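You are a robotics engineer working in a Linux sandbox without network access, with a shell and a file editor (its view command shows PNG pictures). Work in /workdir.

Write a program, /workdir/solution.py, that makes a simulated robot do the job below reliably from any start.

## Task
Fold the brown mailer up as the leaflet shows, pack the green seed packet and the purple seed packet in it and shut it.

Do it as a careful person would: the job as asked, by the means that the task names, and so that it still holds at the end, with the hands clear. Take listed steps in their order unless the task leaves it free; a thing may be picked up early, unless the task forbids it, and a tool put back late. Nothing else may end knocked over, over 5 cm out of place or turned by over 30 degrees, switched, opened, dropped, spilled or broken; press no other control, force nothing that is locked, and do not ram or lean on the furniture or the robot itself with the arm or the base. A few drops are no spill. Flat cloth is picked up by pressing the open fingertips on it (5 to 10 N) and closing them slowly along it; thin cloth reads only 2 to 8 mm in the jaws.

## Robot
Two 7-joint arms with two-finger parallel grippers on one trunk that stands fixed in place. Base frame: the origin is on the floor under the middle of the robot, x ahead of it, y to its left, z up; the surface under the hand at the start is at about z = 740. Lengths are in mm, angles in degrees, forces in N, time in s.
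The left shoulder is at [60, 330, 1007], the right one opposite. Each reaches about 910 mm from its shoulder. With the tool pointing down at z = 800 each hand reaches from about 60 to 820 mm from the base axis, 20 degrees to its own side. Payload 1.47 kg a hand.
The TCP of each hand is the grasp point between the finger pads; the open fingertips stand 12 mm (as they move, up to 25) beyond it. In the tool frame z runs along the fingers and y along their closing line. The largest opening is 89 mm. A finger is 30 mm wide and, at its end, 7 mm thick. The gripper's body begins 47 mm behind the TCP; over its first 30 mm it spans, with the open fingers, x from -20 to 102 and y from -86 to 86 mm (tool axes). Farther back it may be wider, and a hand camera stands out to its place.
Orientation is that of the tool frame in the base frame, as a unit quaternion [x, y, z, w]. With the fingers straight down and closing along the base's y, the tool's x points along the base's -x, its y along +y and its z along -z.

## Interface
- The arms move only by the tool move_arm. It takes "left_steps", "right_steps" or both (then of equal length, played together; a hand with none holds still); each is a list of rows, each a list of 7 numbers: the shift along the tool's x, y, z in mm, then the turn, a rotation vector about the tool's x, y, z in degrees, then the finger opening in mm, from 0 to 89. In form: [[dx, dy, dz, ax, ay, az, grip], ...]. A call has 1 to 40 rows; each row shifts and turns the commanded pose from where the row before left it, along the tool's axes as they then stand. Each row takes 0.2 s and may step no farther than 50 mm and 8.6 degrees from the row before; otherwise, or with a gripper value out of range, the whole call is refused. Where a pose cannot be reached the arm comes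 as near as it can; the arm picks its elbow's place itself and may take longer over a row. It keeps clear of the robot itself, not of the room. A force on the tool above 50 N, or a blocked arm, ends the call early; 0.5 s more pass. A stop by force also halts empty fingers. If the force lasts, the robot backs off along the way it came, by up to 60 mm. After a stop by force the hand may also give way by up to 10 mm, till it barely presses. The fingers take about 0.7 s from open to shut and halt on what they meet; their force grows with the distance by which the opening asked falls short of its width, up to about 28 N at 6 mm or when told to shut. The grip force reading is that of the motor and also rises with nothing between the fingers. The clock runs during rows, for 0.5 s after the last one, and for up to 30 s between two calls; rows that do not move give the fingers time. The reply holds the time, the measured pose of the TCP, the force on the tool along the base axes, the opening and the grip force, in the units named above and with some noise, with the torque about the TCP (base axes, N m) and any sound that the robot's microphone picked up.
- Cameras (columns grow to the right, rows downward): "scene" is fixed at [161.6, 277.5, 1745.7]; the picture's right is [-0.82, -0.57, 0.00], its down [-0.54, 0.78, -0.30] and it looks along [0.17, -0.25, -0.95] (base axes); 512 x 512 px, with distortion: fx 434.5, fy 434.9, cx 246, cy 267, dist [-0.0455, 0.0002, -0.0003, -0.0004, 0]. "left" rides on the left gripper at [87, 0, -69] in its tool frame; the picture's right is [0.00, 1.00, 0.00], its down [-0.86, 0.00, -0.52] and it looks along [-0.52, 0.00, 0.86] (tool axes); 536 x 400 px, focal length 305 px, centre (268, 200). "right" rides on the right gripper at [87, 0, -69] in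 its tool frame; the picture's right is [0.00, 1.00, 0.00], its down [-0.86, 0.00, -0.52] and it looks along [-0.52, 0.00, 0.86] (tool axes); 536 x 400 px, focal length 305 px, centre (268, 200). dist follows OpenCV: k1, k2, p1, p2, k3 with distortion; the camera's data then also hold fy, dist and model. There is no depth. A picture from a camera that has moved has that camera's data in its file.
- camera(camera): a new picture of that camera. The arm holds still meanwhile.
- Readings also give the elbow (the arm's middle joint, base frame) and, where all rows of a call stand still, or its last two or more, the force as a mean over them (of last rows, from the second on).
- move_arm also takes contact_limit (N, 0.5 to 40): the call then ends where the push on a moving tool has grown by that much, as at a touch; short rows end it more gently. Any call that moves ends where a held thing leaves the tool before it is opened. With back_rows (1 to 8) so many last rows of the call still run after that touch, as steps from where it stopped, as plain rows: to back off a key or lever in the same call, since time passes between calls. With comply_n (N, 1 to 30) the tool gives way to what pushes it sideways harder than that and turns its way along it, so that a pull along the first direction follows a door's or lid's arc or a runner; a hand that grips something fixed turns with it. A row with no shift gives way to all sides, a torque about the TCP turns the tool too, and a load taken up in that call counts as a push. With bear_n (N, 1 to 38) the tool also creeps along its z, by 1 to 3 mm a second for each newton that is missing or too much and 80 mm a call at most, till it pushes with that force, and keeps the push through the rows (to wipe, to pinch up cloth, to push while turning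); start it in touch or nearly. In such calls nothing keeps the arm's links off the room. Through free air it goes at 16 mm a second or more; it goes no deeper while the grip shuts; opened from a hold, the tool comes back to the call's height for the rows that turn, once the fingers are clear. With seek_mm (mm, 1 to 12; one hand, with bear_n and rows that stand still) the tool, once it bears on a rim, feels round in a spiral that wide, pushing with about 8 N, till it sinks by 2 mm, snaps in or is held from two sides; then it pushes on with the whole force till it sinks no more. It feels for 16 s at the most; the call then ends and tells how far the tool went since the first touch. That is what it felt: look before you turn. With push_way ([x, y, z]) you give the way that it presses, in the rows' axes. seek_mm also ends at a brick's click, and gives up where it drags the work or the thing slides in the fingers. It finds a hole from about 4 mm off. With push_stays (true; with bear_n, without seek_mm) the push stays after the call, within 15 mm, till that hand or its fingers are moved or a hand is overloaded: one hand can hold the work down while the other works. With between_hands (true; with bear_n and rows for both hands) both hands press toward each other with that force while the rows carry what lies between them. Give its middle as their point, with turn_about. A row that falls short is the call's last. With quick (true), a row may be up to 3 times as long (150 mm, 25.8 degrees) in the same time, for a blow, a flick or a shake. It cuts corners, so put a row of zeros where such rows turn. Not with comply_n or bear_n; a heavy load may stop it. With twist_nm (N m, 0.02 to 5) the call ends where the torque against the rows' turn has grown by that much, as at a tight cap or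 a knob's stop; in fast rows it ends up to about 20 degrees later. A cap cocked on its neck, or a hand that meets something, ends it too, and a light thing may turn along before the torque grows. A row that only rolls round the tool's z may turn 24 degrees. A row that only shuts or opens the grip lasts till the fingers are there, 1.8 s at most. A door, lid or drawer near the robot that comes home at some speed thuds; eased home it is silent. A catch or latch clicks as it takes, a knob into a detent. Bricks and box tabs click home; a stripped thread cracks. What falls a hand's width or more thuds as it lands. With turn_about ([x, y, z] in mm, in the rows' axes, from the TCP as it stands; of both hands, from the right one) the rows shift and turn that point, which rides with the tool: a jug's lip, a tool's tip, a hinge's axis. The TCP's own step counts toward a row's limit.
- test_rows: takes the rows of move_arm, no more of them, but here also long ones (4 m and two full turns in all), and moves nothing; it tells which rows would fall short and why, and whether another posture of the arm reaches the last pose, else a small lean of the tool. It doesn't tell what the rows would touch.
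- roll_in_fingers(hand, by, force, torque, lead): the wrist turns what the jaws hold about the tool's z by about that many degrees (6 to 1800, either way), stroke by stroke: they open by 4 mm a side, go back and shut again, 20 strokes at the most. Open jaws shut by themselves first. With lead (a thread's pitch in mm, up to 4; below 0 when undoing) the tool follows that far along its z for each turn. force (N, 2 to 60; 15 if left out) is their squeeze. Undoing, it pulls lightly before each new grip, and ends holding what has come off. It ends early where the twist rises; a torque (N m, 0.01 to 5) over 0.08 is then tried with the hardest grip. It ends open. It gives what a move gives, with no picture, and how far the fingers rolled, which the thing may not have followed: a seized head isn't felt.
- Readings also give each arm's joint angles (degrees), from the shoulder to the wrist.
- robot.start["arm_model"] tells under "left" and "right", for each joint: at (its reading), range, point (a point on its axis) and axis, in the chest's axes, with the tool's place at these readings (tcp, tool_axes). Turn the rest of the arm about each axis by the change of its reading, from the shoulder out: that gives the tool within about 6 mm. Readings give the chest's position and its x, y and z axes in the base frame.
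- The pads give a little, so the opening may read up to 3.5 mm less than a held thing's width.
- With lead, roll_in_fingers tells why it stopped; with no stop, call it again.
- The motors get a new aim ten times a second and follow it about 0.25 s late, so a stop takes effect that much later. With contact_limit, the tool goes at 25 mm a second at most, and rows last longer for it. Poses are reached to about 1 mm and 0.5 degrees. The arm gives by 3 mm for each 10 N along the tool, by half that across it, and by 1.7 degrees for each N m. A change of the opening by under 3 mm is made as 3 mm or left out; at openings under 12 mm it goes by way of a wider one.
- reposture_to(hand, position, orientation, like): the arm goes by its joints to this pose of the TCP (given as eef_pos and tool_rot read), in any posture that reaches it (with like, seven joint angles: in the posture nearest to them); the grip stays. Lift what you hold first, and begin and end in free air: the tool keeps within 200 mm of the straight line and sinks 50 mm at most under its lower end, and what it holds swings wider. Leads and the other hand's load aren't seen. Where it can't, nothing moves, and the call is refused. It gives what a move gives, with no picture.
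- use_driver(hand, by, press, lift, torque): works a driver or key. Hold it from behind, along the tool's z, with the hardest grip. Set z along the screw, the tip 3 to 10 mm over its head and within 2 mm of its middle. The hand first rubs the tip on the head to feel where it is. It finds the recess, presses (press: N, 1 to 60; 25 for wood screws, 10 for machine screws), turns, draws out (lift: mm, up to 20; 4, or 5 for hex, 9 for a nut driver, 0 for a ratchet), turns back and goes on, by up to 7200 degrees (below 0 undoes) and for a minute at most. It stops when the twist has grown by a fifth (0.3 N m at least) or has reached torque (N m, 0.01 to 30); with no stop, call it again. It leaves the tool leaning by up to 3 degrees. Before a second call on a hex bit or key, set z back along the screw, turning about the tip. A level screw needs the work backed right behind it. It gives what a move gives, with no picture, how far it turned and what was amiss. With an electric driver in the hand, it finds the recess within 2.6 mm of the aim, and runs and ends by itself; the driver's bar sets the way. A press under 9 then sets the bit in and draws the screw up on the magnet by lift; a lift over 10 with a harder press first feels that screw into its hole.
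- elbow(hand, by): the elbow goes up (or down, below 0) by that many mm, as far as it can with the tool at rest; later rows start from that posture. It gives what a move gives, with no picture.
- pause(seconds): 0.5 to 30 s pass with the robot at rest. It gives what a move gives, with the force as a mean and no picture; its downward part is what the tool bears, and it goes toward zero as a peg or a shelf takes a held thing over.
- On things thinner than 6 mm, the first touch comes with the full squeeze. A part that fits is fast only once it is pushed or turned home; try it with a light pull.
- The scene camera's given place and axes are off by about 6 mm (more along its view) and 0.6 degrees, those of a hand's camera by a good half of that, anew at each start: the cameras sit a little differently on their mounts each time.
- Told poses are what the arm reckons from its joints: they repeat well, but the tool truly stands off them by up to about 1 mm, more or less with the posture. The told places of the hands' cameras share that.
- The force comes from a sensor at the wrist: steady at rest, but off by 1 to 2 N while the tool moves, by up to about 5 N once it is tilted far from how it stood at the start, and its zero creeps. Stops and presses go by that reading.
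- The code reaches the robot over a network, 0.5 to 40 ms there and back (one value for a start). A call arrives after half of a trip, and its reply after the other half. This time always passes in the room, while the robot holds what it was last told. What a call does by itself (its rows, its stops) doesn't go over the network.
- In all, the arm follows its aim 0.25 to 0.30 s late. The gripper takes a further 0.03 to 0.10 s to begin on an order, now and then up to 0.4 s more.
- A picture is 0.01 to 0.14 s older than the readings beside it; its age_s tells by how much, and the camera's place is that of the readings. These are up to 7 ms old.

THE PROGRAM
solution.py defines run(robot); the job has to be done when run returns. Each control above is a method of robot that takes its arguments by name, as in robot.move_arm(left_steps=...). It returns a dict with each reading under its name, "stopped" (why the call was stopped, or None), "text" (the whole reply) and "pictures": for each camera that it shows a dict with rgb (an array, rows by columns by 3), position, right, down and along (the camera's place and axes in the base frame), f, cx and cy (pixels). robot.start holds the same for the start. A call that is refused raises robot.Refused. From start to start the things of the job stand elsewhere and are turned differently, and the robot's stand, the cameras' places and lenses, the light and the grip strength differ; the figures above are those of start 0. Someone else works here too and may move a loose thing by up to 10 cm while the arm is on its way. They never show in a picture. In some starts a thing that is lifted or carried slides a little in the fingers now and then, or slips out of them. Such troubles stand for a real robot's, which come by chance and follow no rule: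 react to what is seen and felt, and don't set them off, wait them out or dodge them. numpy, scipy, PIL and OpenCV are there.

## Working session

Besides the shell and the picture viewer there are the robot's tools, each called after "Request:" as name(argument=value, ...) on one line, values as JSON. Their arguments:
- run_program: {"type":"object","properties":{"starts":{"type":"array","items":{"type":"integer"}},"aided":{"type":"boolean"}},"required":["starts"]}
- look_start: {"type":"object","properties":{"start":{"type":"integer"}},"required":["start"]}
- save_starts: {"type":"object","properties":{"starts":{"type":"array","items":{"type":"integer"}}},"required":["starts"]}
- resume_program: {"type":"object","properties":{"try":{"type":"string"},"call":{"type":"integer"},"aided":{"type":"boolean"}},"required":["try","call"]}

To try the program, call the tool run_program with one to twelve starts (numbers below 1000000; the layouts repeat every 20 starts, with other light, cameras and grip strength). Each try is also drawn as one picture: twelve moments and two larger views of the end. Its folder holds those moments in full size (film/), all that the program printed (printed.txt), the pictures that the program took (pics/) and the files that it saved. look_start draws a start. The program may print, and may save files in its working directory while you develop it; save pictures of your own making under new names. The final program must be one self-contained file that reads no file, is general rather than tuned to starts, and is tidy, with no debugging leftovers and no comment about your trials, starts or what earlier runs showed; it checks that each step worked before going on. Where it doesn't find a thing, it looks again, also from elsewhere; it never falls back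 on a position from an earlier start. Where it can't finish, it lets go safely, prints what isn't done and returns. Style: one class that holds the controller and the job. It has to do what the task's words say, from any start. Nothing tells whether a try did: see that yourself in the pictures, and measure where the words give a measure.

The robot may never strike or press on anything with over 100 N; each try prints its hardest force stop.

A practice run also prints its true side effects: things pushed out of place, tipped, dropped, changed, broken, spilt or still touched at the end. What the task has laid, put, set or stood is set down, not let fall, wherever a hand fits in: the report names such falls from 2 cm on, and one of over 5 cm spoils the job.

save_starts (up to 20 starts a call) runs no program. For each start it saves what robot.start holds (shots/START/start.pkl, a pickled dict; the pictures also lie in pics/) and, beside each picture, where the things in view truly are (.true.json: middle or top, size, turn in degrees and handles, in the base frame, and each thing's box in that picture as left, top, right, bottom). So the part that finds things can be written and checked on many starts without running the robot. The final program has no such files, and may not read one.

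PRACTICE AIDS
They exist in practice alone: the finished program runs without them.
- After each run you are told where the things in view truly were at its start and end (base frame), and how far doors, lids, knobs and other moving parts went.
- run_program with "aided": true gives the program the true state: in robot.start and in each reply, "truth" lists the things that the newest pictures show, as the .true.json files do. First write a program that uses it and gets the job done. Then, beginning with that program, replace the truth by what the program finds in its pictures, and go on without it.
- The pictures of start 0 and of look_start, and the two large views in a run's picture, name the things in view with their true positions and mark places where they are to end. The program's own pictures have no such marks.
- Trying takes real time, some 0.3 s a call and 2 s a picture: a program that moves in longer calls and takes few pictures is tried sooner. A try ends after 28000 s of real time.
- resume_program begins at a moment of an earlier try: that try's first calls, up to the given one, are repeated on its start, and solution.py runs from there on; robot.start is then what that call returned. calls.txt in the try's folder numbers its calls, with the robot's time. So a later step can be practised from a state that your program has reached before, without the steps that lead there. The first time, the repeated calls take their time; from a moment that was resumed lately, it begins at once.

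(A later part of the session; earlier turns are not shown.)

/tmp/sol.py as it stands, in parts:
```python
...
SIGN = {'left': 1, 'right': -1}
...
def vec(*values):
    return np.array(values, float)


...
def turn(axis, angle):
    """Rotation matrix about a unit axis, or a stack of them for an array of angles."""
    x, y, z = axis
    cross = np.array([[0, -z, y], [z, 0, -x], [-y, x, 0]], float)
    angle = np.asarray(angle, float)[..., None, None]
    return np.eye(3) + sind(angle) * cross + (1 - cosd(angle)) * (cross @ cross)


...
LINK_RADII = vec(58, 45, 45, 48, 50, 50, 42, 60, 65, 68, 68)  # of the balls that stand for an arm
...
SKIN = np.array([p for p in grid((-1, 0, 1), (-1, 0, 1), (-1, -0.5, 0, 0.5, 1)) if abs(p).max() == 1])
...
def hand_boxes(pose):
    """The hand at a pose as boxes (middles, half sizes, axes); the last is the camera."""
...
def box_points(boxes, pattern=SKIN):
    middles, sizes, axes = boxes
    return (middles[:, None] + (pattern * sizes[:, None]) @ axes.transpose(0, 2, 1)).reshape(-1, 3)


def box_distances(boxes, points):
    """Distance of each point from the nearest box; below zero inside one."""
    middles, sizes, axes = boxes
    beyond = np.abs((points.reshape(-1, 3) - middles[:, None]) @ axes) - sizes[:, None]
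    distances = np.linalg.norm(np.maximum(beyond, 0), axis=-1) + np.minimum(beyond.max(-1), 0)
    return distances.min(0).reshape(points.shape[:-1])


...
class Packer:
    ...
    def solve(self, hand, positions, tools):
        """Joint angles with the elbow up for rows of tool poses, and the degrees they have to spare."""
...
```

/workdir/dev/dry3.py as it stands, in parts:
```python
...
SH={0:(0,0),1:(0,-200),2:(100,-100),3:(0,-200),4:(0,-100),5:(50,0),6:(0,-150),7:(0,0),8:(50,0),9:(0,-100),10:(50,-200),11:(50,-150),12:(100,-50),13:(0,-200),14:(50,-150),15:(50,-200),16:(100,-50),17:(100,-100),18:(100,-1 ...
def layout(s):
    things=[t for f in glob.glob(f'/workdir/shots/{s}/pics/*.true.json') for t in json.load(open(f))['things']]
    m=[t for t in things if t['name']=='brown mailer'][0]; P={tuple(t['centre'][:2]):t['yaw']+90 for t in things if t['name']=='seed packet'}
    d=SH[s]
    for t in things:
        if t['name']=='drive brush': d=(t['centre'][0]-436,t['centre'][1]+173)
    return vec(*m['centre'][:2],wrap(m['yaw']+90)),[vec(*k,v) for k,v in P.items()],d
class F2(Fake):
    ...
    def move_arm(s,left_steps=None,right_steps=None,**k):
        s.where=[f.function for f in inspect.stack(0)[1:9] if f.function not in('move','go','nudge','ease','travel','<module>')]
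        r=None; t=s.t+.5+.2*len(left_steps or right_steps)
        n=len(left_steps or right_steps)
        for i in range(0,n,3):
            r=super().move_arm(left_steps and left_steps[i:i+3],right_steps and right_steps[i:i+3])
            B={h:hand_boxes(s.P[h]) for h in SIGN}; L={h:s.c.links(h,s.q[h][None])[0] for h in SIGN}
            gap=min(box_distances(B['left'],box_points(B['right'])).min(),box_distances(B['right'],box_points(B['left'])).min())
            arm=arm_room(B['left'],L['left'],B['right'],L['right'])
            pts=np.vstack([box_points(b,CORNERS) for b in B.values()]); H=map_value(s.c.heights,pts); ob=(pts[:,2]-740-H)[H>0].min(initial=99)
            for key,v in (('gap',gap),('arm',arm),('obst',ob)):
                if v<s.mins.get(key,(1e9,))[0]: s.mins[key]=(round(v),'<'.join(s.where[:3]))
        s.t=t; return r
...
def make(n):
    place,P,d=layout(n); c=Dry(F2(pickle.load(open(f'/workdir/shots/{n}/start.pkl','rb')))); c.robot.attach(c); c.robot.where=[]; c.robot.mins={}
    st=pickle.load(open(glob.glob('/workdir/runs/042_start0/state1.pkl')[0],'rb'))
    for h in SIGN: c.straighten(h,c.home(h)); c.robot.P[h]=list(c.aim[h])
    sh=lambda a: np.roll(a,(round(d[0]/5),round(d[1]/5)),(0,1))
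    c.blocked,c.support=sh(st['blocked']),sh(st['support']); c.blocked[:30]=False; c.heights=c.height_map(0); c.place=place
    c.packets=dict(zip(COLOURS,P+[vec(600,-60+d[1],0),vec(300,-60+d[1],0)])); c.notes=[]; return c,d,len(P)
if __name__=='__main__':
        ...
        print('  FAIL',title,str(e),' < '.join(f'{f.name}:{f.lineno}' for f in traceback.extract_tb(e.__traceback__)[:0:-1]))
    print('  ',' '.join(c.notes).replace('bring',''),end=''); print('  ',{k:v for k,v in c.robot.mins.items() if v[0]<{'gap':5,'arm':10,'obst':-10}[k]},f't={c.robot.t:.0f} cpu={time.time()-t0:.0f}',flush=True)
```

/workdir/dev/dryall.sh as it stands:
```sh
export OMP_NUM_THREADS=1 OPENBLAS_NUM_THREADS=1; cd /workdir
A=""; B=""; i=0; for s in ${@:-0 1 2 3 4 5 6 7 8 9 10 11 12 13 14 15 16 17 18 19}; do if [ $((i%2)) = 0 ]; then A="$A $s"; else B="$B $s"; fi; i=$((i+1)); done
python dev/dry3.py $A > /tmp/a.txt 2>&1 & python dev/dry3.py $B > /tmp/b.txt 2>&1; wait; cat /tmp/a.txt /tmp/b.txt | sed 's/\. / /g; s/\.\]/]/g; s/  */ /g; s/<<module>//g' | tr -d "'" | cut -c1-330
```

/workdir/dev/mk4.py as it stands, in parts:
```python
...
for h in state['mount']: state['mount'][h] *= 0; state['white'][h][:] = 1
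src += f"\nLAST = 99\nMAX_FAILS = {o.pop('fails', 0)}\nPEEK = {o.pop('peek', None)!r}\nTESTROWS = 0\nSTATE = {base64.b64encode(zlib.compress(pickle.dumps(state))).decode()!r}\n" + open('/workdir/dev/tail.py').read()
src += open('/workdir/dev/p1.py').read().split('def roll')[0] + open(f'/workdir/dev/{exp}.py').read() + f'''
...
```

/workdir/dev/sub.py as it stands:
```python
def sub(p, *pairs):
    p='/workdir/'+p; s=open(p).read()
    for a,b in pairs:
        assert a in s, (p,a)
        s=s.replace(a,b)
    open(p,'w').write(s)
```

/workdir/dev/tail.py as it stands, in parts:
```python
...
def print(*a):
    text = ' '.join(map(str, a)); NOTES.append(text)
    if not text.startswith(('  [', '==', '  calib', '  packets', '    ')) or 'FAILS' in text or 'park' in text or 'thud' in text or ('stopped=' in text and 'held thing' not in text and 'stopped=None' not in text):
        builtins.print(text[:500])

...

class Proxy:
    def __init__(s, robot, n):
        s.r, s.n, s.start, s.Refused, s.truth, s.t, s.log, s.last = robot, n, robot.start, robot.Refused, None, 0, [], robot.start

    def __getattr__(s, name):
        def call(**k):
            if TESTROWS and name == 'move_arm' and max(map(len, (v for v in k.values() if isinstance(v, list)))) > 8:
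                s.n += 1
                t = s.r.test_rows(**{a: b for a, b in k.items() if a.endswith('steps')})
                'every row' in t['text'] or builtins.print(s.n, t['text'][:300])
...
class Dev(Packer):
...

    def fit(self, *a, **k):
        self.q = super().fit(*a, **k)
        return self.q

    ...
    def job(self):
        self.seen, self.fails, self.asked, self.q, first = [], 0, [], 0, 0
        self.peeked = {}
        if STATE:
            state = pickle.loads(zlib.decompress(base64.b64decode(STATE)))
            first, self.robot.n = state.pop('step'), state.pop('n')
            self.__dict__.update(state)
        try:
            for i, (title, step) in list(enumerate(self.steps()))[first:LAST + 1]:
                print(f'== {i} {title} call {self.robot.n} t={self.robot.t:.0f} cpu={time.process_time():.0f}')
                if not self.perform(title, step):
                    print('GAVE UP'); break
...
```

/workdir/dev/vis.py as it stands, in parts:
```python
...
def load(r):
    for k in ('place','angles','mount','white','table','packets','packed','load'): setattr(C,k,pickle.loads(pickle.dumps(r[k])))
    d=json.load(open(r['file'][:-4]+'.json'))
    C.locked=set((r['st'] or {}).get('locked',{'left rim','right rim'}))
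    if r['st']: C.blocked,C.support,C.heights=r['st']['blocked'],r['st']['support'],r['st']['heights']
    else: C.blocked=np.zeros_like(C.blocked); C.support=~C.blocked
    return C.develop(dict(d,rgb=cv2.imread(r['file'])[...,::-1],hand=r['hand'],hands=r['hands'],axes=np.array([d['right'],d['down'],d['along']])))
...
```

View /tmp/m.png

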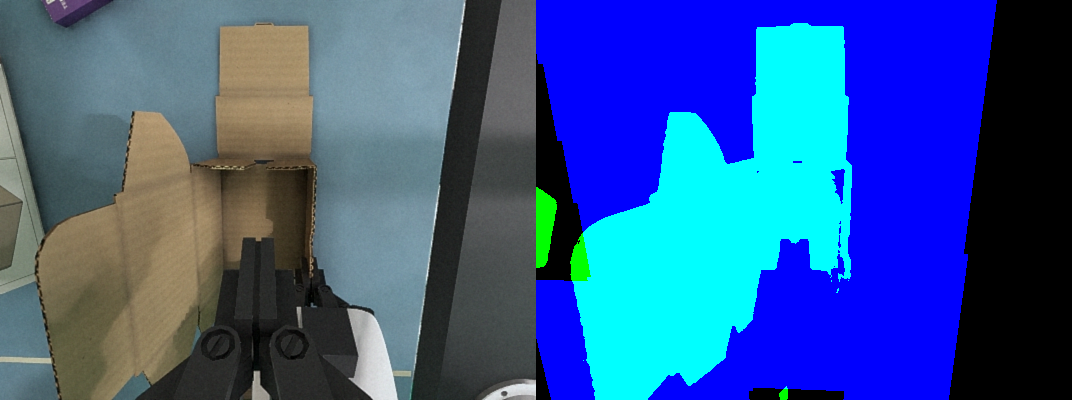

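Request:
run_program(starts=[211,212,213,214,215,216,218], aided=true)

```text
start 211: the program ran to its end; ended at 1125 s after 687 calls; force stops 0; side effects: none; picture: runs/078_start211/film.png
truly, at the start (base frame, mm): brown mailer middle [420.0, 81.0, 741.0], turned -119.0 degrees; seed packet middle [352.0, -237.0, 749.0], turned 80.0 degrees; brown mailer inside top [423.0, 79.0, 743.0], turned -119.0 degrees; seed packet middle [517.0, -215.0, 749.0], turned 7.0 degrees; brown mailer left outer wall middle [473.0, 176.0, 741.0], turned to -0.0 degrees (shut 90.0, open 0.0); brown mailer left front ear middle [398.0, 203.0, 741.0], turned to -0.0 degrees (shut 90.0, open 0.0); brown mailer left wall top middle [489.0, 206.0, 741.0], turned to -0.0 degrees (shut 90.0, open 0.0); brown mailer front wall middle [350.0, 119.0, 741.0], turned to 0.0 degrees (shut 90.0, open 0.0); brown mailer left inner wall middle [505.0, 234.0, 741.0], turned to -0.0 degrees (shut 90.0, open 0.0); brown mailer left back ear middle [535.0, 127.0, 741.0], turned to 0.0 degrees (shut 90.0, open 0.0); divider middle [445.0, 361.0, 789.0], turned 0.0 degrees; brown mailer back wall middle [489.0, 42.0, 741.0], turned to -0.0 degrees (shut 90.0, open 0.0); brown mailer right front ear middle [305.0, 34.0, 741.0], turned to -0.0 degrees (shut 90.0, open 0.0); brown mailer left lid wing middle [600.0, 82.0, 741.0], turned to 0.0 degrees (shut 90.0, open 0.0); brown mailer right outer wall middle [367.0, -15.0, 741.0], turned to -0.0 degrees (shut 90.0, open 0.0); short slat middle [445.0, 395.0, 770.0], turned 0.0 degrees
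truly, at the end (base frame, mm): brown mailer middle [554.0, 72.0, 741.0], turned -80.0 degrees; divider middle [445.0, 361.0, 789.0], turned 0.0 degrees; bearing keeper middle [307.0, -506.0, 758.0], turned 0.0 degrees; bearing keeper middle [359.0, -506.0, 758.0], turned 0.0 degrees; short slat middle [445.0, 429.0, 770.0], turned 0.0 degrees; short slat middle [445.0, 395.0, 770.0], turned 0.0 degrees; short slat middle [445.0, 463.0, 770.0], turned 0.0 degrees; short brush middle [470.0, -391.0, 769.0], turned -90.0 degrees; drive brush middle [486.0, -323.0, 769.0], turned -90.0 degrees; short slat holder middle [445.0, 429.0, 750.0], turned -90.0 degrees; splash guard middle [366.0, -640.0, 790.0], turned -90.0 degrees; roller rest middle [470.0, -356.0, 747.0], turned -90.0 degrees; brusher frame middle [507.0, -543.0, 791.0], turned -90.0 degrees; fittings board middle [335.0, -618.0, 752.0], turned -90.0 degrees; brown mailer left wall top middle [540.0, 146.0, 802.0], turned to 91.8 degrees (shut 90.0, open 0.0)
truly, parts that move: brown mailer left outer wall turns from 90 (shut) to 0 (open) degrees: -0 at the start, -0 to 90.5 on the way, 89.5 at the end; brown mailer left front ear turns from 90 (shut) to 0 (open) degrees: -0 at the start, -27.9 to 165.4 on the way, 89.4 at the end; brown mailer left wall top turns from 90 (shut) to 0 (open) degrees: -0 at the start, -0 to 99.3 on the way, 91.8 at the end; brown mailer front wall turns from 90 (shut) to 0 (open) degrees: 0 at the start, 0 to 146.7 on the way, 89.4 at the end; brown mailer left inner wall turns from 90 (shut) to 0 (open) degrees: -0 at the start, -0.1 to 110.7 on the way, 87.5 at the end; brown mailer left back ear turns from 90 (shut) to 0 (open) degrees: 0 at the start, -25.9 to 157.8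 on the way, 89.4 at the end; brown mailer back wall turns from 90 (shut) to 0 (open) degrees: -0 at the start, -0 to 147.2 on the way, 91 at the end; brown mailer right front ear turns from 90 (shut) to 0 (open) degrees: -0 at the start, -27.9 to 163.8 on the way, 89.9 at the end
ALL DONE t=1125 cpu=38

start 212: the program ran to its end; ended at 1292 s after 808 calls; force stops 0; side effects: none; picture: runs/078_start212/film.png
truly, at the start (base frame, mm): brown mailer middle [486.0, 199.0, 741.0], turned -120.0 degrees; seed packet middle [462.0, -54.0, 749.0], turned 60.0 degrees; brown mailer inside top [489.0, 197.0, 743.0], turned -120.0 degrees; seed packet middle [583.0, -117.0, 749.0], turned 165.0 degrees; drive brush middle [536.0, -223.0, 769.0], turned -90.0 degrees; divider middle [495.0, 461.0, 789.0], turned 0.0 degrees; brown mailer left front ear middle [467.0, 322.0, 741.0], turned to -0.0 degrees (shut 90.0, open 0.0); short brush middle [520.0, -291.0, 769.0], turned -90.0 degrees; roller rest middle [520.0, -256.0, 747.0], turned -90.0 degrees; brown mailer front wall middle [417.0, 239.0, 741.0], turned to 0.0 degrees (shut 90.0, open 0.0); brown mailer left outer wall middle [541.0, 293.0, 741.0], turned to -0.0 degrees (shut 90.0, open 0.0); short slat middle [495.0, 495.0, 770.0], turned 0.0 degrees; brown mailer left wall top middle [558.0, 322.0, 741.0], turned to -0.0 degrees (shut 90.0, open 0.0); brown mailer right inner wall middle [397.0, 47.0, 741.0], turned to -0.0 degrees (shut 90.0, open 0.0); brown mailer left inner wall middle [574.0, 351.0, 741.0], turned to -0.0 degrees (shut 90.0, open 0.0); short slat middle [495.0, 529.0, 770.0], turned 0.0 degrees
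truly, at the end (base frame, mm): brown mailer middle [541.0, 99.0, 741.0], turned -80.0 degrees; bearing keeper middle [357.0, -406.0, 758.0], turned 0.0 degrees; splash guard middle [416.0, -540.0, 790.0], turned -90.0 degrees; bearing keeper middle [409.0, -406.0, 758.0], turned 0.0 degrees; divider middle [495.0, 461.0, 789.0], turned 0.0 degrees; fittings board middle [385.0, -518.0, 752.0], turned -90.0 degrees; short slat middle [495.0, 495.0, 770.0], turned 0.0 degrees; short slat middle [495.0, 529.0, 770.0], turned 0.0 degrees; short slat middle [495.0, 563.0, 770.0], turned 0.0 degrees; short slat holder middle [495.0, 529.0, 750.0], turned -90.0 degrees; short slat middle [495.0, 597.0, 770.0], turned 0.0 degrees; brown mailer left wall top middle [527.0, 173.0, 802.0], turned to 92.4 degrees (shut 90.0, open 0.0); brown mailer left outer wall middle [527.0, 176.0, 772.0], turned to 89.6 degrees (shut 90.0, open 0.0); brown mailer left inner wall middle [528.0, 169.0, 773.0], turned to 86.9 degrees (shut 90.0, open 0.0); brown mailer left lid wing middle [531.0, 163.0, 778.0], turned to 96.2 degrees (shut 90.0, open 0.0)
truly, parts that move: brown mailer left front ear turns from 90 (shut) to 0 (open) degrees: -0 at the start, -25.7 to 161.3 on the way, 89.4 at the end; brown mailer front wall turns from 90 (shut) to 0 (open) degrees: 0 at the start, 0 to 145.6 on the way, 89.3 at the end; brown mailer left outer wall turns from 90 (shut) to 0 (open) degrees: -0 at the start, -0 to 90.5 on the way, 89.6 at the end; brown mailer left wall top turns from 90 (shut) to 0 (open) degrees: -0 at the start, -0 to 99.4 on the way, 92.4 at the end; brown mailer right inner wall turns from 90 (shut) to 0 (open) degrees: -0 at the start, -0 to 110.4 on the way, 85.9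 at the end; brown mailer left inner wall turns from 90 (shut) to 0 (open) degrees: -0 at the start, -0.1 to 110.4 on the way, 86.9 at the end; brown mailer right wall top turns from 90 (shut) to 0 (open) degrees: -0 at the start, -0.7 to 98.9 on the way, 93.4 at the end; brown mailer right back ear turns from 90 (shut) to 0 (open) degrees: 0 at the start, -27.6 to 154.2 on the way, 89.4 at the end
  [633] r FAILS q=0.51 at [532.6  97.7  60. ] err [ 0.6 -1.3 -0. ] 
  [676] r FAILS q=0.50 at [533.   98.5  60.1] err [ 0.  -1.5  0.1] 
ALL DONE t=1292 cpu=44

start 213: the program ran to its end; ended at 1140 s after 695 calls; force stops 0; side effects: none; picture: runs/078_start213/film.png
truly, at the start (base frame, mm): brown mailer middle [366.0, 72.0, 741.0], turned -80.0 degrees; seed packet middle [300.0, -214.0, 749.0], turned -75.0 degrees; brown mailer inside top [370.0, 73.0, 743.0], turned -80.0 degrees; seed packet middle [564.0, -177.0, 749.0], turned -65.0 degrees; brown mailer left lid wing middle [505.0, 188.0, 741.0], turned to 0.0 degrees (shut 90.0, open 0.0); brown mailer left back ear middle [425.0, 181.0, 741.0], turned to 0.0 degrees (shut 90.0, open 0.0); divider middle [395.0, 311.0, 789.0], turned 0.0 degrees; brown mailer lid middle [521.0, 100.0, 741.0], turned to -0.0 degrees (shut 90.0, open 0.0); brown mailer back wall middle [445.0, 86.0, 741.0], turned to -0.0 degrees (shut 90.0, open 0.0); brown mailer tuck flap middle [594.0, 114.0, 741.0], turned to -0.0 degrees (shut 90.0, open 0.0); brown mailer left outer wall middle [346.0, 179.0, 741.0], turned to -0.0 degrees (shut 90.0, open 0.0); brown mailer left wall top middle [340.0, 212.0, 741.0], turned to -0.0 degrees (shut 90.0, open 0.0); short slat middle [395.0, 345.0, 770.0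], turned 0.0 degrees; brown mailer left inner wall middle [334.0, 245.0, 741.0], turned to -0.0 degrees (shut 90.0, open 0.0); brown mailer right inner wall middle [398.0, -101.0, 741.0], turned to -0.0 degrees (shut 90.0, open 0.0); brown mailer right lid wing middle [537.0, 13.0, 741.0], turned to 0.0 degrees (shut 90.0, open 0.0)
truly, at the end (base frame, mm): divider middle [370.0, 318.0, 788.0], turned 0.0 degrees; short slat middle [395.0, 413.0, 770.0], turned 0.0 degrees; short slat middle [395.0, 447.0, 770.0], turned 0.0 degrees; short slat middle [395.0, 379.0, 770.0], turned 0.0 degrees; short slat middle [395.0, 345.0, 770.0], turned 0.0 degrees; short brush middle [420.0, -441.0, 769.0], turned -90.0 degrees; drive brush middle [436.0, -373.0, 769.0], turned -90.0 degrees; short slat holder middle [395.0, 379.0, 750.0], turned -90.0 degrees; roller rest middle [420.0, -406.0, 747.0], turned -90.0 degrees; bearing keeper middle [309.0, -556.0, 758.0], turned 0.0 degrees; bearing keeper middle [257.0, -556.0, 758.0], turned 0.0 degrees; brusher frame middle [457.0, -593.0, 791.0], turned -90.0 degrees; post holder middle [287.0, 607.0, 749.0], turned -90.0 degrees; splash guard middle [316.0, -690.0, 790.0], turned -90.0 degrees; fittings board middle [285.0, -668.0, 752.0], turned -90.0 degrees
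truly, parts that move: brown mailer left lid wing turns from 90 (shut) to 0 (open) degrees: 0 at the start, 0 to 164.7 on the way, 95.2 at the end; brown mailer left back ear turns from 90 (shut) to 0 (open) degrees: 0 at the start, -23.3 to 157.2 on the way, 89.4 at the end; brown mailer lid turns from 90 (shut) to 0 (open) degrees: -0 at the start, -86.6 to 91.4 on the way, 91.3 at the end; brown mailer back wall turns from 90 (shut) to 0 (open) degrees: -0 at the start, -0 to 146.3 on the way, 91 at the end; brown mailer tuck flap turns from 90 (shut) to 0 (open) degrees: -0 at the start, -0.4 to 117.5 on the way, 88.2 at the end; brown mailer left outer wall turns from 90 (shut) to 0 (open) degrees: -0 at the start, -0 to 90.5 on the way, 89.6 at the end; brown mailer left wall top turns from 90 (shut) to 0 (open) degrees: -0 at the start, -0 to 99.6 on the way, 92.3 at the end; brown mailer left inner wall turns from 90 (shut) to 0 (open) degrees: -0 at the start, -0.1 to 111.2 on the way, 87.1 at the end
ALL DONE t=1140 cpu=36

start 214: the program ran to its end; ended at 1179 s after 739 calls; force stops 0; side effects: none; picture: runs/078_start214/film.png
truly, at the start (base frame, mm): brown mailer middle [407.0, 93.0, 741.0], turned -118.0 degrees; seed packet middle [383.0, -242.0, 749.0], turned 110.0 degrees; brown mailer inside top [410.0, 91.0, 743.0], turned -118.0 degrees; seed packet middle [493.0, -173.0, 749.0], turned -152.0 degrees; brown mailer front wall middle [337.0, 129.0, 741.0], turned to 0.0 degrees (shut 90.0, open 0.0); drive brush middle [436.0, -323.0, 769.0], turned -90.0 degrees; brown mailer left front ear middle [382.0, 214.0, 741.0], turned to -0.0 degrees (shut 90.0, open 0.0); brown mailer left outer wall middle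 [457.0, 189.0, 741.0], turned to -0.0 degrees (shut 90.0, open 0.0); brown mailer right front ear middle [293.0, 43.0, 741.0], turned to -0.0 degrees (shut 90.0, open 0.0); brown mailer back wall middle [477.0, 56.0, 741.0], turned to -0.0 degrees (shut 90.0, open 0.0); brown mailer right outer wall middle [356.0, -4.0, 741.0], turned to -0.0 degrees (shut 90.0, open 0.0); brown mailer left wall top middle [473.0, 219.0, 741.0], turned to -0.0 degrees (shut 90.0, open 0.0); short brush middle [420.0, -391.0, 769.0], turned -90.0 degrees; brown mailer left back ear middle [521.0, 142.0, 741.0], turned to 0.0 degrees (shut 90.0, open 0.0); brown mailer right wall top middle [341.0, -34.0, 741.0], turned to -0.0 degrees (shut 90.0, open 0.0); roller rest middle [420.0, -356.0, 747.0], turned -90.0 degrees
truly, at the end (base frame, mm): brown mailer middle [437.0, 98.0, 741.0], turned -80.0 degrees; seed packet middle [439.0, 97.0, 752.0], turned -79.0 degrees; brown mailer inside top [441.0, 99.0, 743.0], turned -80.0 degrees; seed packet middle [439.0, 100.0, 770.0], turned 100.0 degrees; divider middle [395.0, 361.0, 789.0], turned 0.0 degrees; short slat middle [395.0, 429.0, 770.0], turned 0.0 degrees; short slat middle [395.0, 395.0, 770.0], turned 0.0 degrees; short slat middle [395.0, 463.0, 770.0], turned 0.0 degrees; short brush middle [420.0, -391.0, 769.0], turned -90.0 degrees; bearing keeper middle [309.0, -506.0, 758.0], turned 0.0 degrees; bearing keeper middle [257.0, -506.0, 758.0], turned 0.0 degrees; short slat holder middle [395.0, 429.0, 750.0], turned -90.0 degrees; drive brush middle [436.0, -323.0, 769.0], turned -90.0 degrees; roller rest middle [420.0, -356.0, 747.0], turned -90.0 degrees; brusher frame middle [457.0, -543.0, 791.0], turned -90.0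 degrees; splash guard middle [316.0, -640.0, 790.0], turned -90.0 degrees
truly, parts that move: brown mailer front wall turns from 90 (shut) to 0 (open) degrees: 0 at the start, 0 to 146.7 on the way, 89.3 at the end; brown mailer left front ear turns from 90 (shut) to 0 (open) degrees: -0 at the start, -27.9 to 159.4 on the way, 89.8 at the end; brown mailer left outer wall turns from 90 (shut) to 0 (open) degrees: -0 at the start, -0.1 to 90.5 on the way, 89.6 at the end; brown mailer right front ear turns from 90 (shut) to 0 (open) degrees: -0 at the start, -27.9 to 159 on the way, 89.4 at the end; brown mailer back wall turns from 90 (shut) to 0 (open) degrees: -0 at the start, -0 to 147.3 on the way, 91.1 at the end; brown mailer right outer wall turns from 90 (shut) to 0 (open) degrees: -0 at the start, -0 to 90.6 on the way, 89.6 at the end; brown mailer left wall top turns from 90 (shut) to 0 (open) degrees: -0 at the start, -0.7 to 99.4 on the way, 92.9 at the end; brown mailer left back ear turns from 90 (shut) to 0 (open) degrees: 0 at the start, -26.2 to 160.2 on the way, 89.9 at the end
pack the green packet: the fingers missed the green packet
ALL DONE t=1179 cpu=41

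start 215: the program ran to its end; ended at 1352 s after 866 calls; force stops 0; side effects: none; picture: runs/078_start215/film.png
truly, at the start (base frame, mm): brown mailer middle [470.0, 44.0, 741.0], turned -29.0 degrees; seed packet middle [634.0, -220.0, 749.0], turned 38.0 degrees; brown mailer inside top [472.0, 48.0, 743.0], turned -29.0 degrees; seed packet middle [344.0, -164.0, 749.0], turned 121.0 degrees; brown mailer left back ear middle [424.0, 159.0, 741.0], turned to 0.0 degrees (shut 90.0, open 0.0); brown mailer back wall middle [509.0, 114.0, 741.0], turned to -0.0 degrees (shut 90.0, open 0.0); brown mailer left outer wall middle [375.0, 97.0, 741.0], turned to -0.0 degrees (shut 90.0, open 0.0); brown mailer left lid wing middle [469.0, 225.0, 741.0], turned to 0.0 degrees (shut 90.0, open 0.0); divider middle [445.0, 311.0, 789.0], turned 0.0 degrees; brown mailer left wall top middle [345.0, 114.0, 741.0], turned to -0.0 degrees (shut 90.0, open 0.0); brown mailer lid middle [547.0, 182.0, 741.0], turned to -0.0 degrees (shut 90.0, open 0.0); brown mailer left inner wall middle [316.0, 130.0, 741.0], turned to -0.0 degrees (shut 90.0, open 0.0); brown mailer left front ear middle [348.0, 23.0, 741.0], turned to -0.0 degrees (shut 90.0, open 0.0); brown mailer front wall middle [431.0, -25.0, 741.0], turned to 0.0 degrees (shut 90.0, open 0.0); brown mailer right back ear middle [592.0, 65.0, 741.0], turned to 0.0 degrees (shut 90.0, open 0.0); short slat middle [445.0, 345.0, 770.0], turned 0.0 degrees
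truly, at the end (base frame, mm): brown mailer middle [554.0, 71.0, 741.0], turned -80.0 degrees; corner post middle [365.0, 526.0, 801.0], turned -180.0 degrees; short slat middle [444.0, 447.0, 770.0], turned -1.0 degrees; short brush middle [470.0, -441.0, 769.0], turned -90.0 degrees; drive brush middle [486.0, -373.0, 769.0], turned -90.0 degrees; bearing keeper middle [307.0, -556.0, 758.0], turned 0.0 degrees; bearing keeper middle [359.0, -556.0, 758.0], turned 0.0 degrees; roller rest middle [470.0, -406.0, 747.0], turned -90.0 degrees; post holder middle [337.0, 607.0, 749.0], turned -90.0 degrees; splash guard middle [366.0, -690.0, 790.0], turned -90.0 degrees; brusher frame middle [507.0, -593.0, 791.0], turned -90.0 degrees; crate floor middle [500.0, 607.0, 756.0], turned -90.0 degrees; fittings board middle [335.0, -668.0, 752.0], turned -90.0 degrees; brown mailer left wall top middle [541.0, 145.0, 802.0], turned to 92.3 degrees (shut 90.0, open 0.0)
truly, parts that move: brown mailer left back ear turns from 90 (shut) to 0 (open) degrees: 0 at the start, -26.8 to 156.2 on the way, 89.4 at the end; brown mailer back wall turns from 90 (shut) to 0 (open) degrees: -0 at the start, -0 to 147.5 on the way, 91 at the end; brown mailer left outer wall turns from 90 (shut) to 0 (open) degrees: -0 at the start, -0 to 90.5 on the way, 89.6 at the end; brown mailer left lid wing turns from 90 (shut) to 0 (open) degrees: 0 at the start, 0 to 164.8 on the way, 96.2 at the end; brown mailer left wall top turns from 90 (shut) to 0 (open) degrees: -0 at the start, -0 to 99.4 on the way, 92.3 at the end; brown mailer lid turns from 90 (shut) to 0 (open) degrees: -0 at the start, -86.1 to 91 on the way, 91 at the end; brown mailer left inner wall turns from 90 (shut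) to 0 (open) degrees: -0 at the start, -0.1 to 110.6 on the way, 87 at the end; brown mailer left front ear turns from 90 (shut) to 0 (open) degrees: -0 at the start, -27.9 to 170.2 on the way, 89.4 at the end
fold the front wall up: the right hand finds no free way
ALL DONE t=1352 cpu=40

start 216: the program ran to its end; ended at 1172 s after 722 calls; force stops 0; side effects: none; picture: runs/078_start216/film.png
truly, at the start (base frame, mm): brown mailer middle [494.0, 169.0, 741.0], turned -93.0 degrees; seed packet middle [372.0, -124.0, 749.0], turned -171.0 degrees; brown mailer inside top [498.0, 169.0, 743.0], turned -93.0 degrees; seed packet middle [583.0, -93.0, 749.0], turned 162.0 degrees; brown mailer left back ear middle [576.0, 261.0, 741.0], turned to 0.0 degrees (shut 90.0, open 0.0); brown mailer left wall top middle [501.0, 312.0, 741.0], turned to -0.0 degrees (shut 90.0, open 0.0); divider middle [495.0, 461.0, 789.0], turned 0.0 degrees; brown mailer left inner wall middle [502.0, 345.0, 741.0], turned to -0.0 degrees (shut 90.0, open 0.0); brown mailer left outer wall middle [499.0, 278.0, 741.0], turned to -0.0 degrees (shut 90.0, open 0.0); brown mailer left lid wing middle [655.0, 250.0, 741.0], turned to 0.0 degrees (shut 90.0, open 0.0); drive brush middle [536.0, -223.0, 769.0], turned -90.0 degrees; brown mailer right inner wall middle [485.0, -7.0, 741.0], turned to -0.0 degrees (shut 90.0, open 0.0); short slat middle [495.0, 495.0, 770.0], turned 0.0 degrees; brown mailer back wall middle [573.0, 165.0, 741.0], turned to -0.0 degrees (shut 90.0, open 0.0); brown mailer left front ear middle [420.0, 269.0, 741.0], turned to -0.0 degrees (shut 90.0, open 0.0); brown mailer right wall top middle [486.0, 26.0, 741.0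], turned to -0.0 degrees (shut 90.0, open 0.0)
truly, at the end (base frame, mm): brown mailer middle [539.0, 100.0, 741.0], turned -80.0 degrees; bearing keeper middle [357.0, -406.0, 758.0], turned 0.0 degrees; splash guard middle [416.0, -540.0, 790.0], turned -90.0 degrees; bearing keeper middle [409.0, -406.0, 758.0], turned 0.0 degrees; divider middle [495.0, 461.0, 789.0], turned 0.0 degrees; fittings board middle [385.0, -518.0, 752.0], turned -90.0 degrees; short slat middle [495.0, 495.0, 770.0], turned 0.0 degrees; short slat middle [495.0, 529.0, 770.0], turned 0.0 degrees; short slat middle [495.0, 563.0, 770.0], turned 0.0 degrees; short brush middle [520.0, -291.0, 769.0], turned -90.0 degrees; brusher frame middle [557.0, -443.0, 791.0], turned -90.0 degrees; short slat holder middle [495.0, 529.0, 750.0], turned -90.0 degrees; short slat middle [495.0, 597.0, 770.0], turned 0.0 degrees; drive brush middle [536.0, -223.0, 769.0], turned -90.0 degrees; roller rest middle [520.0, -256.0, 747.0], turned -90.0 degrees; brown mailer left wall top middle [525.0, 174.0, 802.0], turned to 91.4 degrees (shut 90.0, open 0.0)
truly, parts that move: brown mailer left back ear turns from 90 (shut) to 0 (open) degrees: 0 at the start, -26.9 to 159.2 on the way, 89.4 at the end; brown mailer left wall top turns from 90 (shut) to 0 (open) degrees: -0 at the start, -0 to 99.6 on the way, 91.4 at the end; brown mailer left inner wall turns from 90 (shut) to 0 (open) degrees: -0 at the start, -0.1 to 114.9 on the way, 87.9 at the end; brown mailer left outer wall turns from 90 (shut) to 0 (open) degrees: -0 at the start, -0 to 90.5 on the way, 89.5 at the end; brown mailer left lid wing turns from 90 (shut) to 0 (open) degrees: 0 at the start, 0 to 168.3 on the way, 97.6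 at the end; brown mailer right inner wall turns from 90 (shut) to 0 (open) degrees: -0 at the start, -0 to 101.3 on the way, 85.7 at the end; brown mailer back wall turns from 90 (shut) to 0 (open) degrees: -0 at the start, -0 to 147.5 on the way, 91 at the end; brown mailer left front ear turns from 90 (shut) to 0 (open) degrees: -0 at the start, -21.9 to 162.1 on the way, 89.4 at the end
ALL DONE t=1172 cpu=45

start 218: the program ran to its end; ended at 1153 s after 716 calls; force stops 0; side effects: none; picture: runs/078_start218/film.png
truly, at the start (base frame, mm): brown mailer middle [428.0, 153.0, 741.0], turned -114.0 degrees; seed packet middle [389.0, -178.0, 749.0], turned -167.0 degrees; brown mailer inside top [432.0, 151.0, 743.0], turned -114.0 degrees; seed packet middle [552.0, -143.0, 749.0], turned 121.0 degrees; brown mailer left outer wall middle [472.0, 252.0, 741.0], turned to -0.0 degrees (shut 90.0, open 0.0); brown mailer left back ear middle [538.0, 210.0, 741.0], turned to 0.0 degrees (shut 90.0, open 0.0); brown mailer left wall top middle [485.0, 283.0, 741.0], turned to -0.0 degrees (shut 90.0, open 0.0); brown mailer left inner wall middle [498.0, 314.0, 741.0], turned to -0.0 degrees (shut 90.0, open 0.0); brown mailer left front ear middle [395.0, 272.0, 741.0], turned to -0.0 degrees (shut 90.0, open 0.0); brown mailer back wall middle [501.0, 121.0, 741.0], turned to -0.0 degrees (shut 90.0, open 0.0); divider middle [495.0, 411.0, 789.0], turned 0.0 degrees; brown mailer left lid wing middle [608.0, 171.0, 741.0], turned to 0.0 degrees (shut 90.0, open 0.0); brown mailer front wall middle [356.0, 184.0, 741.0], turned to 0.0 degrees (shut 90.0, open 0.0); brown mailer lid middle [572.0, 90.0, 741.0], turned to -0.0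 degrees (shut 90.0, open 0.0); short slat middle [495.0, 445.0, 770.0], turned 0.0 degrees; brown mailer right back ear middle [461.0, 33.0, 741.0], turned to 0.0 degrees (shut 90.0, open 0.0)
truly, at the end (base frame, mm): brown mailer middle [554.0, 42.0, 741.0], turned -78.0 degrees; bearing keeper middle [357.0, -456.0, 758.0], turned 0.0 degrees; bearing keeper middle [409.0, -456.0, 758.0], turned 0.0 degrees; divider middle [495.0, 415.0, 789.0], turned 0.0 degrees; splash guard middle [416.0, -590.0, 790.0], turned -90.0 degrees; short slat middle [495.0, 445.0, 770.0], turned 0.0 degrees; short slat middle [495.0, 479.0, 770.0], turned 0.0 degrees; short slat middle [495.0, 513.0, 770.0], turned 0.0 degrees; fittings board middle [385.0, -568.0, 752.0], turned -90.0 degrees; short brush middle [520.0, -341.0, 769.0], turned -90.0 degrees; short slat middle [495.0, 547.0, 770.0], turned 0.0 degrees; short slat holder middle [495.0, 479.0, 750.0], turned -90.0 degrees; brusher frame middle [557.0, -493.0, 791.0], turned -90.0 degrees; drive brush middle [536.0, -273.0, 769.0], turned -90.0 degrees; roller rest middle [520.0, -306.0, 747.0], turned -90.0 degrees
truly, parts that move: brown mailer left outer wall turns from 90 (shut) to 0 (open) degrees: -0 at the start, -0 to 90.6 on the way, 89.5 at the end; brown mailer left back ear turns from 90 (shut) to 0 (open) degrees: 0 at the start, -27.8 to 156.9 on the way, 89.4 at the end; brown mailer left wall top turns from 90 (shut) to 0 (open) degrees: -0 at the start, -0 to 99.3 on the way, 92 at the end; brown mailer left inner wall turns from 90 (shut) to 0 (open) degrees: -0 at the start, -0.1 to 110.3 on the way, 87.3 at the end; brown mailer left front ear turns from 90 (shut) to 0 (open) degrees: -0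 at the start, -22.7 to 166.6 on the way, 89.4 at the end; brown mailer back wall turns from 90 (shut) to 0 (open) degrees: -0 at the start, -0 to 148.2 on the way, 91 at the end; brown mailer left lid wing turns from 90 (shut) to 0 (open) degrees: 0 at the start, 0 to 164.5 on the way, 95.6 at the end; brown mailer front wall turns from 90 (shut) to 0 (open) degrees: 0 at the start, 0 to 144.5 on the way, 89.3 at the end
ALL DONE t=1153 cpu=38
```

```bash
cd /workdir; sed -n '50,53p' runs/078_start213/calls.txt | cut -c1-300; ls runs/078_start213/pics | head -8; grep -n "bring\|==\|park" runs/078_start213/notes.txt | cut -c1-150; python - <<'E'
import json,glob
T={}
for f in glob.glob('/workdir/shots/13/pics/*.true.json')+glob.glob('/workdir/shots/0/pics/*.true.json')[:0]:
    for t in json.load(open(f))['things']:
        if 'mailer ' not in t['name'] or 'leaflet' in t['name']: T[t['name'],tuple(t.get('centre',()))]=t
for k,t in T.items(): print(k,t.get('size'),t.get('yaw'),t.get('tilt'))
E
```

```text
50 70.3 s move_arm
51 72.1 s move_arm
52 72.9 s move_arm
53 73.6 s move_arm
000_left.json
000_left.png
000_right.json
000_right.png
000_scene.json
000_scene.png
009_right.json
009_right.png
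1:== 0 find the mailer call 0 t=0 cpu=0
4:== 1 fold the front wall up call 39 t=56 cpu=3
5:  [39] bring [366.1  72.5  10.4] -> [355.  85.  10.] by ['left', 'right']
11:== 2 fold the back wall up call 111 t=164 cpu=4
19:== 3 turn the first two ears in call 203 t=304 cpu=7
20:  [203] bring [363.8  83.4  11. ] -> [385.  70.   0.] by ['left']
24:== 4 turn the other two ears in call 235 t=371 cpu=9
25:  [235] bring [387.6  70.2  -0.3] -> [415.  70.   0.] by ['left']
29:== 5 fold the first side call 285 t=458 cpu=11
30:  [285] bring [417.5  69.6  -0.4] -> [475.  85. -20.] by ['right']
38:== 6 fold the second side call 385 t=623 cpu=19
39:  [385] bring [476.2  84.5 -19.6] -> [550. -20.  30.] by ['left']
47:== 7 pack the green packet call 489 t=788 cpu=25
48:  [489] bring [552.8 -21.2  29.7] -> [550.  70.  10.] by ['right']
57:== 8 pack the purple packet call 549 t=878 cpu=27
65:== 9 fold the first wing call 594 t=952 cpu=28
66:  [594] bring [551.3  70.4   9.1] -> [505.  25.   0.] by ['left']
71:== 10 shut the lid call 629 t=1014 cpu=32
('brown mailer', (366.0, 72.0, 741.0)) [156.0, 98.0, 3.0] -80.0 0
('seed packet', (300.0, -214.0, 749.0)) [52.0, 80.0, 18.0] -75.0 0
('seed packet', (564.0, -177.0, 749.0)) [52.0, 80.0, 18.0] -65.0 0
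('divider', (395.0, 311.0, 789.0)) [114.0, 7.0, 82.0] 0.0 0
('drive brush', (436.0, -373.0, 769.0)) [42.0, 42.0, 214.0] -90.0 90
```

```bash
cd /workdir; python - <<'E'
import json,glob
T={}
for s in range(20):
    th=[t for f in glob.glob(f'/workdir/shots/{s}/pics/*.true.json') for t in json.load(open(f))['things']]
    d=[(t['centre'][0]-395,t['centre'][1]-511) for t in th if t['name']=='divider']+[(t['centre'][0]-436,t['centre'][1]+173) for t in th if t['name']=='drive brush']
    if not d: continue
    d=d[0]
    for t in th:
        if 'brown' in t['name'] or 'packet' in t['name']: continue
        c=t.get('centre') or t.get('top'); k=(t['name'],c[0]-d[0],c[1]-d[1],c[2])
        T.setdefault(k,(t.get('size'),t.get('yaw'),t.get('tilt'),[]))[3].append(s)
for k,t in sorted(T.items(),key=lambda kv:kv[0][2]): print(k,*t[:3],t[3] if 'leaflet' in k[0] else '')
E
```

```text
('brusher frame', 457.0, -393.0, 791.0) [192.0, 140.0, 102.0] -90.0 0 
('brusher leaflet', 694.0, -393.0, 873.0) [420.0, 193.0, 265.0] -90.0 0 [3, 3, 3]
('short brush', 420.0, -241.0, 769.0) [42.0, 42.0, 183.0] -90.0 90 
('roller rest', 420.0, -206.0, 747.0) [116.0, 150.0, 13.0] -90.0 0 
('drive brush', 436.0, -173.0, 769.0) [42.0, 42.0, 214.0] -90.0 90 
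('divider', 395.0, 511.0, 789.0) [114.0, 7.0, 82.0] 0.0 0 
('short slat', 395.0, 545.0, 770.0) [112.0, 7.0, 44.0] 0.0 0 
('short slat', 395.0, 579.0, 770.0) [112.0, 7.0, 44.0] 0.0 0 
('short slat holder', 395.0, 579.0, 750.0) [168.0, 120.0, 20.0] -90.0 0 
('short slat', 395.0, 613.0, 770.0) [112.0, 7.0, 44.0] 0.0 0 
('short slat', 395.0, 647.0, 770.0) [112.0, 7.0, 44.0] 0.0 0 
('corner post', 315.0, 726.0, 801.0) [24.0, 24.0, 112.0] -180.0 0 
('post holder', 287.0, 807.0, 749.0) [216.0, 104.0, 19.0] -90.0 0 
```

```bash
cd /workdir; python - <<'E'
exec(open('/workdir/dev/sub.py').read())
sub('dev/tail.py',
('''class Proxy:
''','''def true_box(t):
    half, axes = vec(*t['size']) / 2, turn(Z, t['yaw'])
    if 'leaflet' in t['name']:
        return vec(*t['centre']), vec(half[0], np.hypot(half[1], half[2]), 3), axes @ turn(X, np.degrees(np.arctan2(half[2], half[1])))
    return vec(*t['centre']), half, axes @ turn(X, 90) if t['tilt'] > 60 else axes


class Proxy:
'''),
('''    def fit(self, *a, **k):
''','''    def call(self, control, **k):
        if control == 'move_arm' and self.things:
            import inspect
            where = '<'.join(f.function for f in inspect.stack(0)[1:10] if f.function not in ('call', 'move', 'go', 'nudge', 'ease', 'perform', 'run', 'job'))
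            names = list(self.things); B = [np.array(p) for p in zip(*(true_box(t) for t in self.things.values()))]
            for hand in SIGN:
                poses = [self.aim[hand]]
                for r in k.get(hand + '_steps', []):
                    p = poses[-1]; poses.append((p[0] + p[1] @ r[:3], p[1] @ Rotation.from_rotvec(r[3:6], degrees=True).as_matrix(), r[6]))
                if len(poses) > 1:
                    links = self.links(hand, self.solve(hand, np.array([p[0] for p in poses]), np.array([p[1] for p in poses]))[0])
                    pts = np.array([box_points(hand_boxes(p)) for p in poses])
                    for i, name in enumerate(names):
                        b = [part[i:i + 1] for part in B]
                        dh, dl = box_distances(b, pts), box_distances(b, links) - LINK_RADII
                        for d, what in ((dh.min(), f'hand box {np.unravel_index(dh.argmin(), dh.shape)[1] // len(SKIN)}'), (dl.min(), f'link {np.unravel_index(dl.argmin(), dl.shape)[1]}')):
                            if d < 8:
                                print(f'  [{self.robot.n + 1}] NEAR {name[0]} {d:.0f} {hand} {what} {where}')
        r = super().call(control, **k)
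        for t in (r.get('truth') or {}).get('things', []) if isinstance(r.get('truth'), dict) else (r.get('truth') or []):
            if 'brown' not in t['name'] and 'packet' not in t['name'] and 'centre' in t and 'size' in t:
                key = next((q for q in self.things if q[0] == t['name'] and np.linalg.norm(vec(*self.things[q]['centre']) - t['centre']) < (16 if t['name'] in ('short slat', 'bearing keeper') else 70)), (t['name'], *t['centre']))
                if key in self.things and np.linalg.norm(vec(*self.things[key]['centre']) - t['centre']) > 1.5:
                    print(f"[{self.robot.n}] MOVED {t['name']} {self.things[key]['centre']} -> {t['centre']}")
                self.things[key] = t
        return r

    def fit(self, *a, **k):
'''),
('''        self.peeked = {}
''','''        self.peeked, self.things = {}, {}
'''))
sub('dev/dry3.py',
('''            for key,v in (('gap',gap),('arm',arm),('obst',ob)):
''','''            pts=np.vstack([box_points(b) for b in B.values()]); near=[]
            for name,b in s.true.items():
                near.append((name,min(box_distances(b,pts).min(),*((box_distances(b,l)-LINK_RADII).min() for l in L.values()))))
            for key,v in (('gap',gap),('arm',arm),*near):
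'''),
('''    c.packets=dict(''','''    T=[('divider',395,511,789,[114,7,82],0,0),('holder',395,579,750,[168,120,20],-90,0),('slats',395,596,770,[112,109,44],0,0),('rest',420,-206,747,[116,150,13],-90,0),('brush',436,-173,769,[42,42,214],-90,90),('brush2',420,-241,769,[42,42,183],-90,90),('frame',457,-393,791,[192,140,102],-90,0),('post',315,726,801,[24,24,112],0,0),('leaflet',712,250,873,[420,193,265],-90,0)]
    c.robot.true={t[0]:[np.array([p]) for p in true_box(dict(name=t[0],centre=[t[1]+d[0],t[2]+d[1],t[3]],size=t[4],yaw=t[5],tilt=t[6]))] for t in T}
    c.packets=dict('''),
('''if v[0]<{'gap':5,'arm':10,'obst':-10}[k]}''','''if v[0]<{'gap':5,'arm':10}.get(k,15)}'''),
('''def layout(s):''','''exec('def true_box'+open('/workdir/dev/tail.py').read().split('def true_box')[1].split('class Proxy')[0])
def layout(s):'''))
E
python - <<'E'
import json,glob
for s in (0,3,6,13):
  for f in glob.glob(f'/workdir/shots/{s}/pics/*.true.json'):
    for t in json.load(open(f))['things']:
        if 'mailer leaflet' in t['name']: print(s,t)
E
time bash dev/dryall.sh 13 1 18 15
```

```text
--- 13 [366 72 10] [370 70 0]lr front:r back:l [385 70 0]l ears:r [415 55 0]l ears:l [475 85 -20]r side:r [550 -20 30]l side:l [550 70 10]r pack:r pack:r [490 25 10]l lid:r wing:l lid:r {divider: (0, call<turn_ears_in<fold_ears), leaflet: (-3, call<pick<pack)} t=797 cpu=37
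--- 18 [428 153 -24] [430 160 0]lr front:r back:l ears:r ears:l [430 160 -10]r side:r [535 -5 30]l side:l [550 10 50]r pack:r pack:r [550 40 10]r lid:l wing:r lid:l {divider: (-3, call<turn_ears_in<fold_ears)} t=763 cpu=41
--- 1 [348 59 -11] IK right 1 3 [ 22.8 58 0 22.7 14.7 113.3 137.1] [call, move, travel, travel]
 front:r [355 55 0]l back:l [355 70 0]l ears:r [385 55 -10]l ears:l PARK[ 435 -174 238]->[ 395.6 -258.8 12 ] [520 100 -20]l side:r [550 -20 30]l side:l [550 70 10]r pack:r pack:r [490 25 10]l lid:r wing:l lid:r {divider: (-2, call<turn_ears_in<fold_ears), leaflet: (10, call<tip_lid<shut)} t=795 cpu=48
--- 15 [470 44 61] [385 40 20]lr front:l [415 40 10]r back:l [430 70 0]l ears:r [445 55 0]l ears:l [475 85 -20]r side:r [535 -5 30]l side:l [550 70 10]r pack:r pack:r [550 55 10]l lid:l wing:r lid:l {divider: (0, call<turn_ears_in<fold_ears)} t=807 cpu=41
real	1m29.907s
user	2m28.278s
sys	0m10.014s
```

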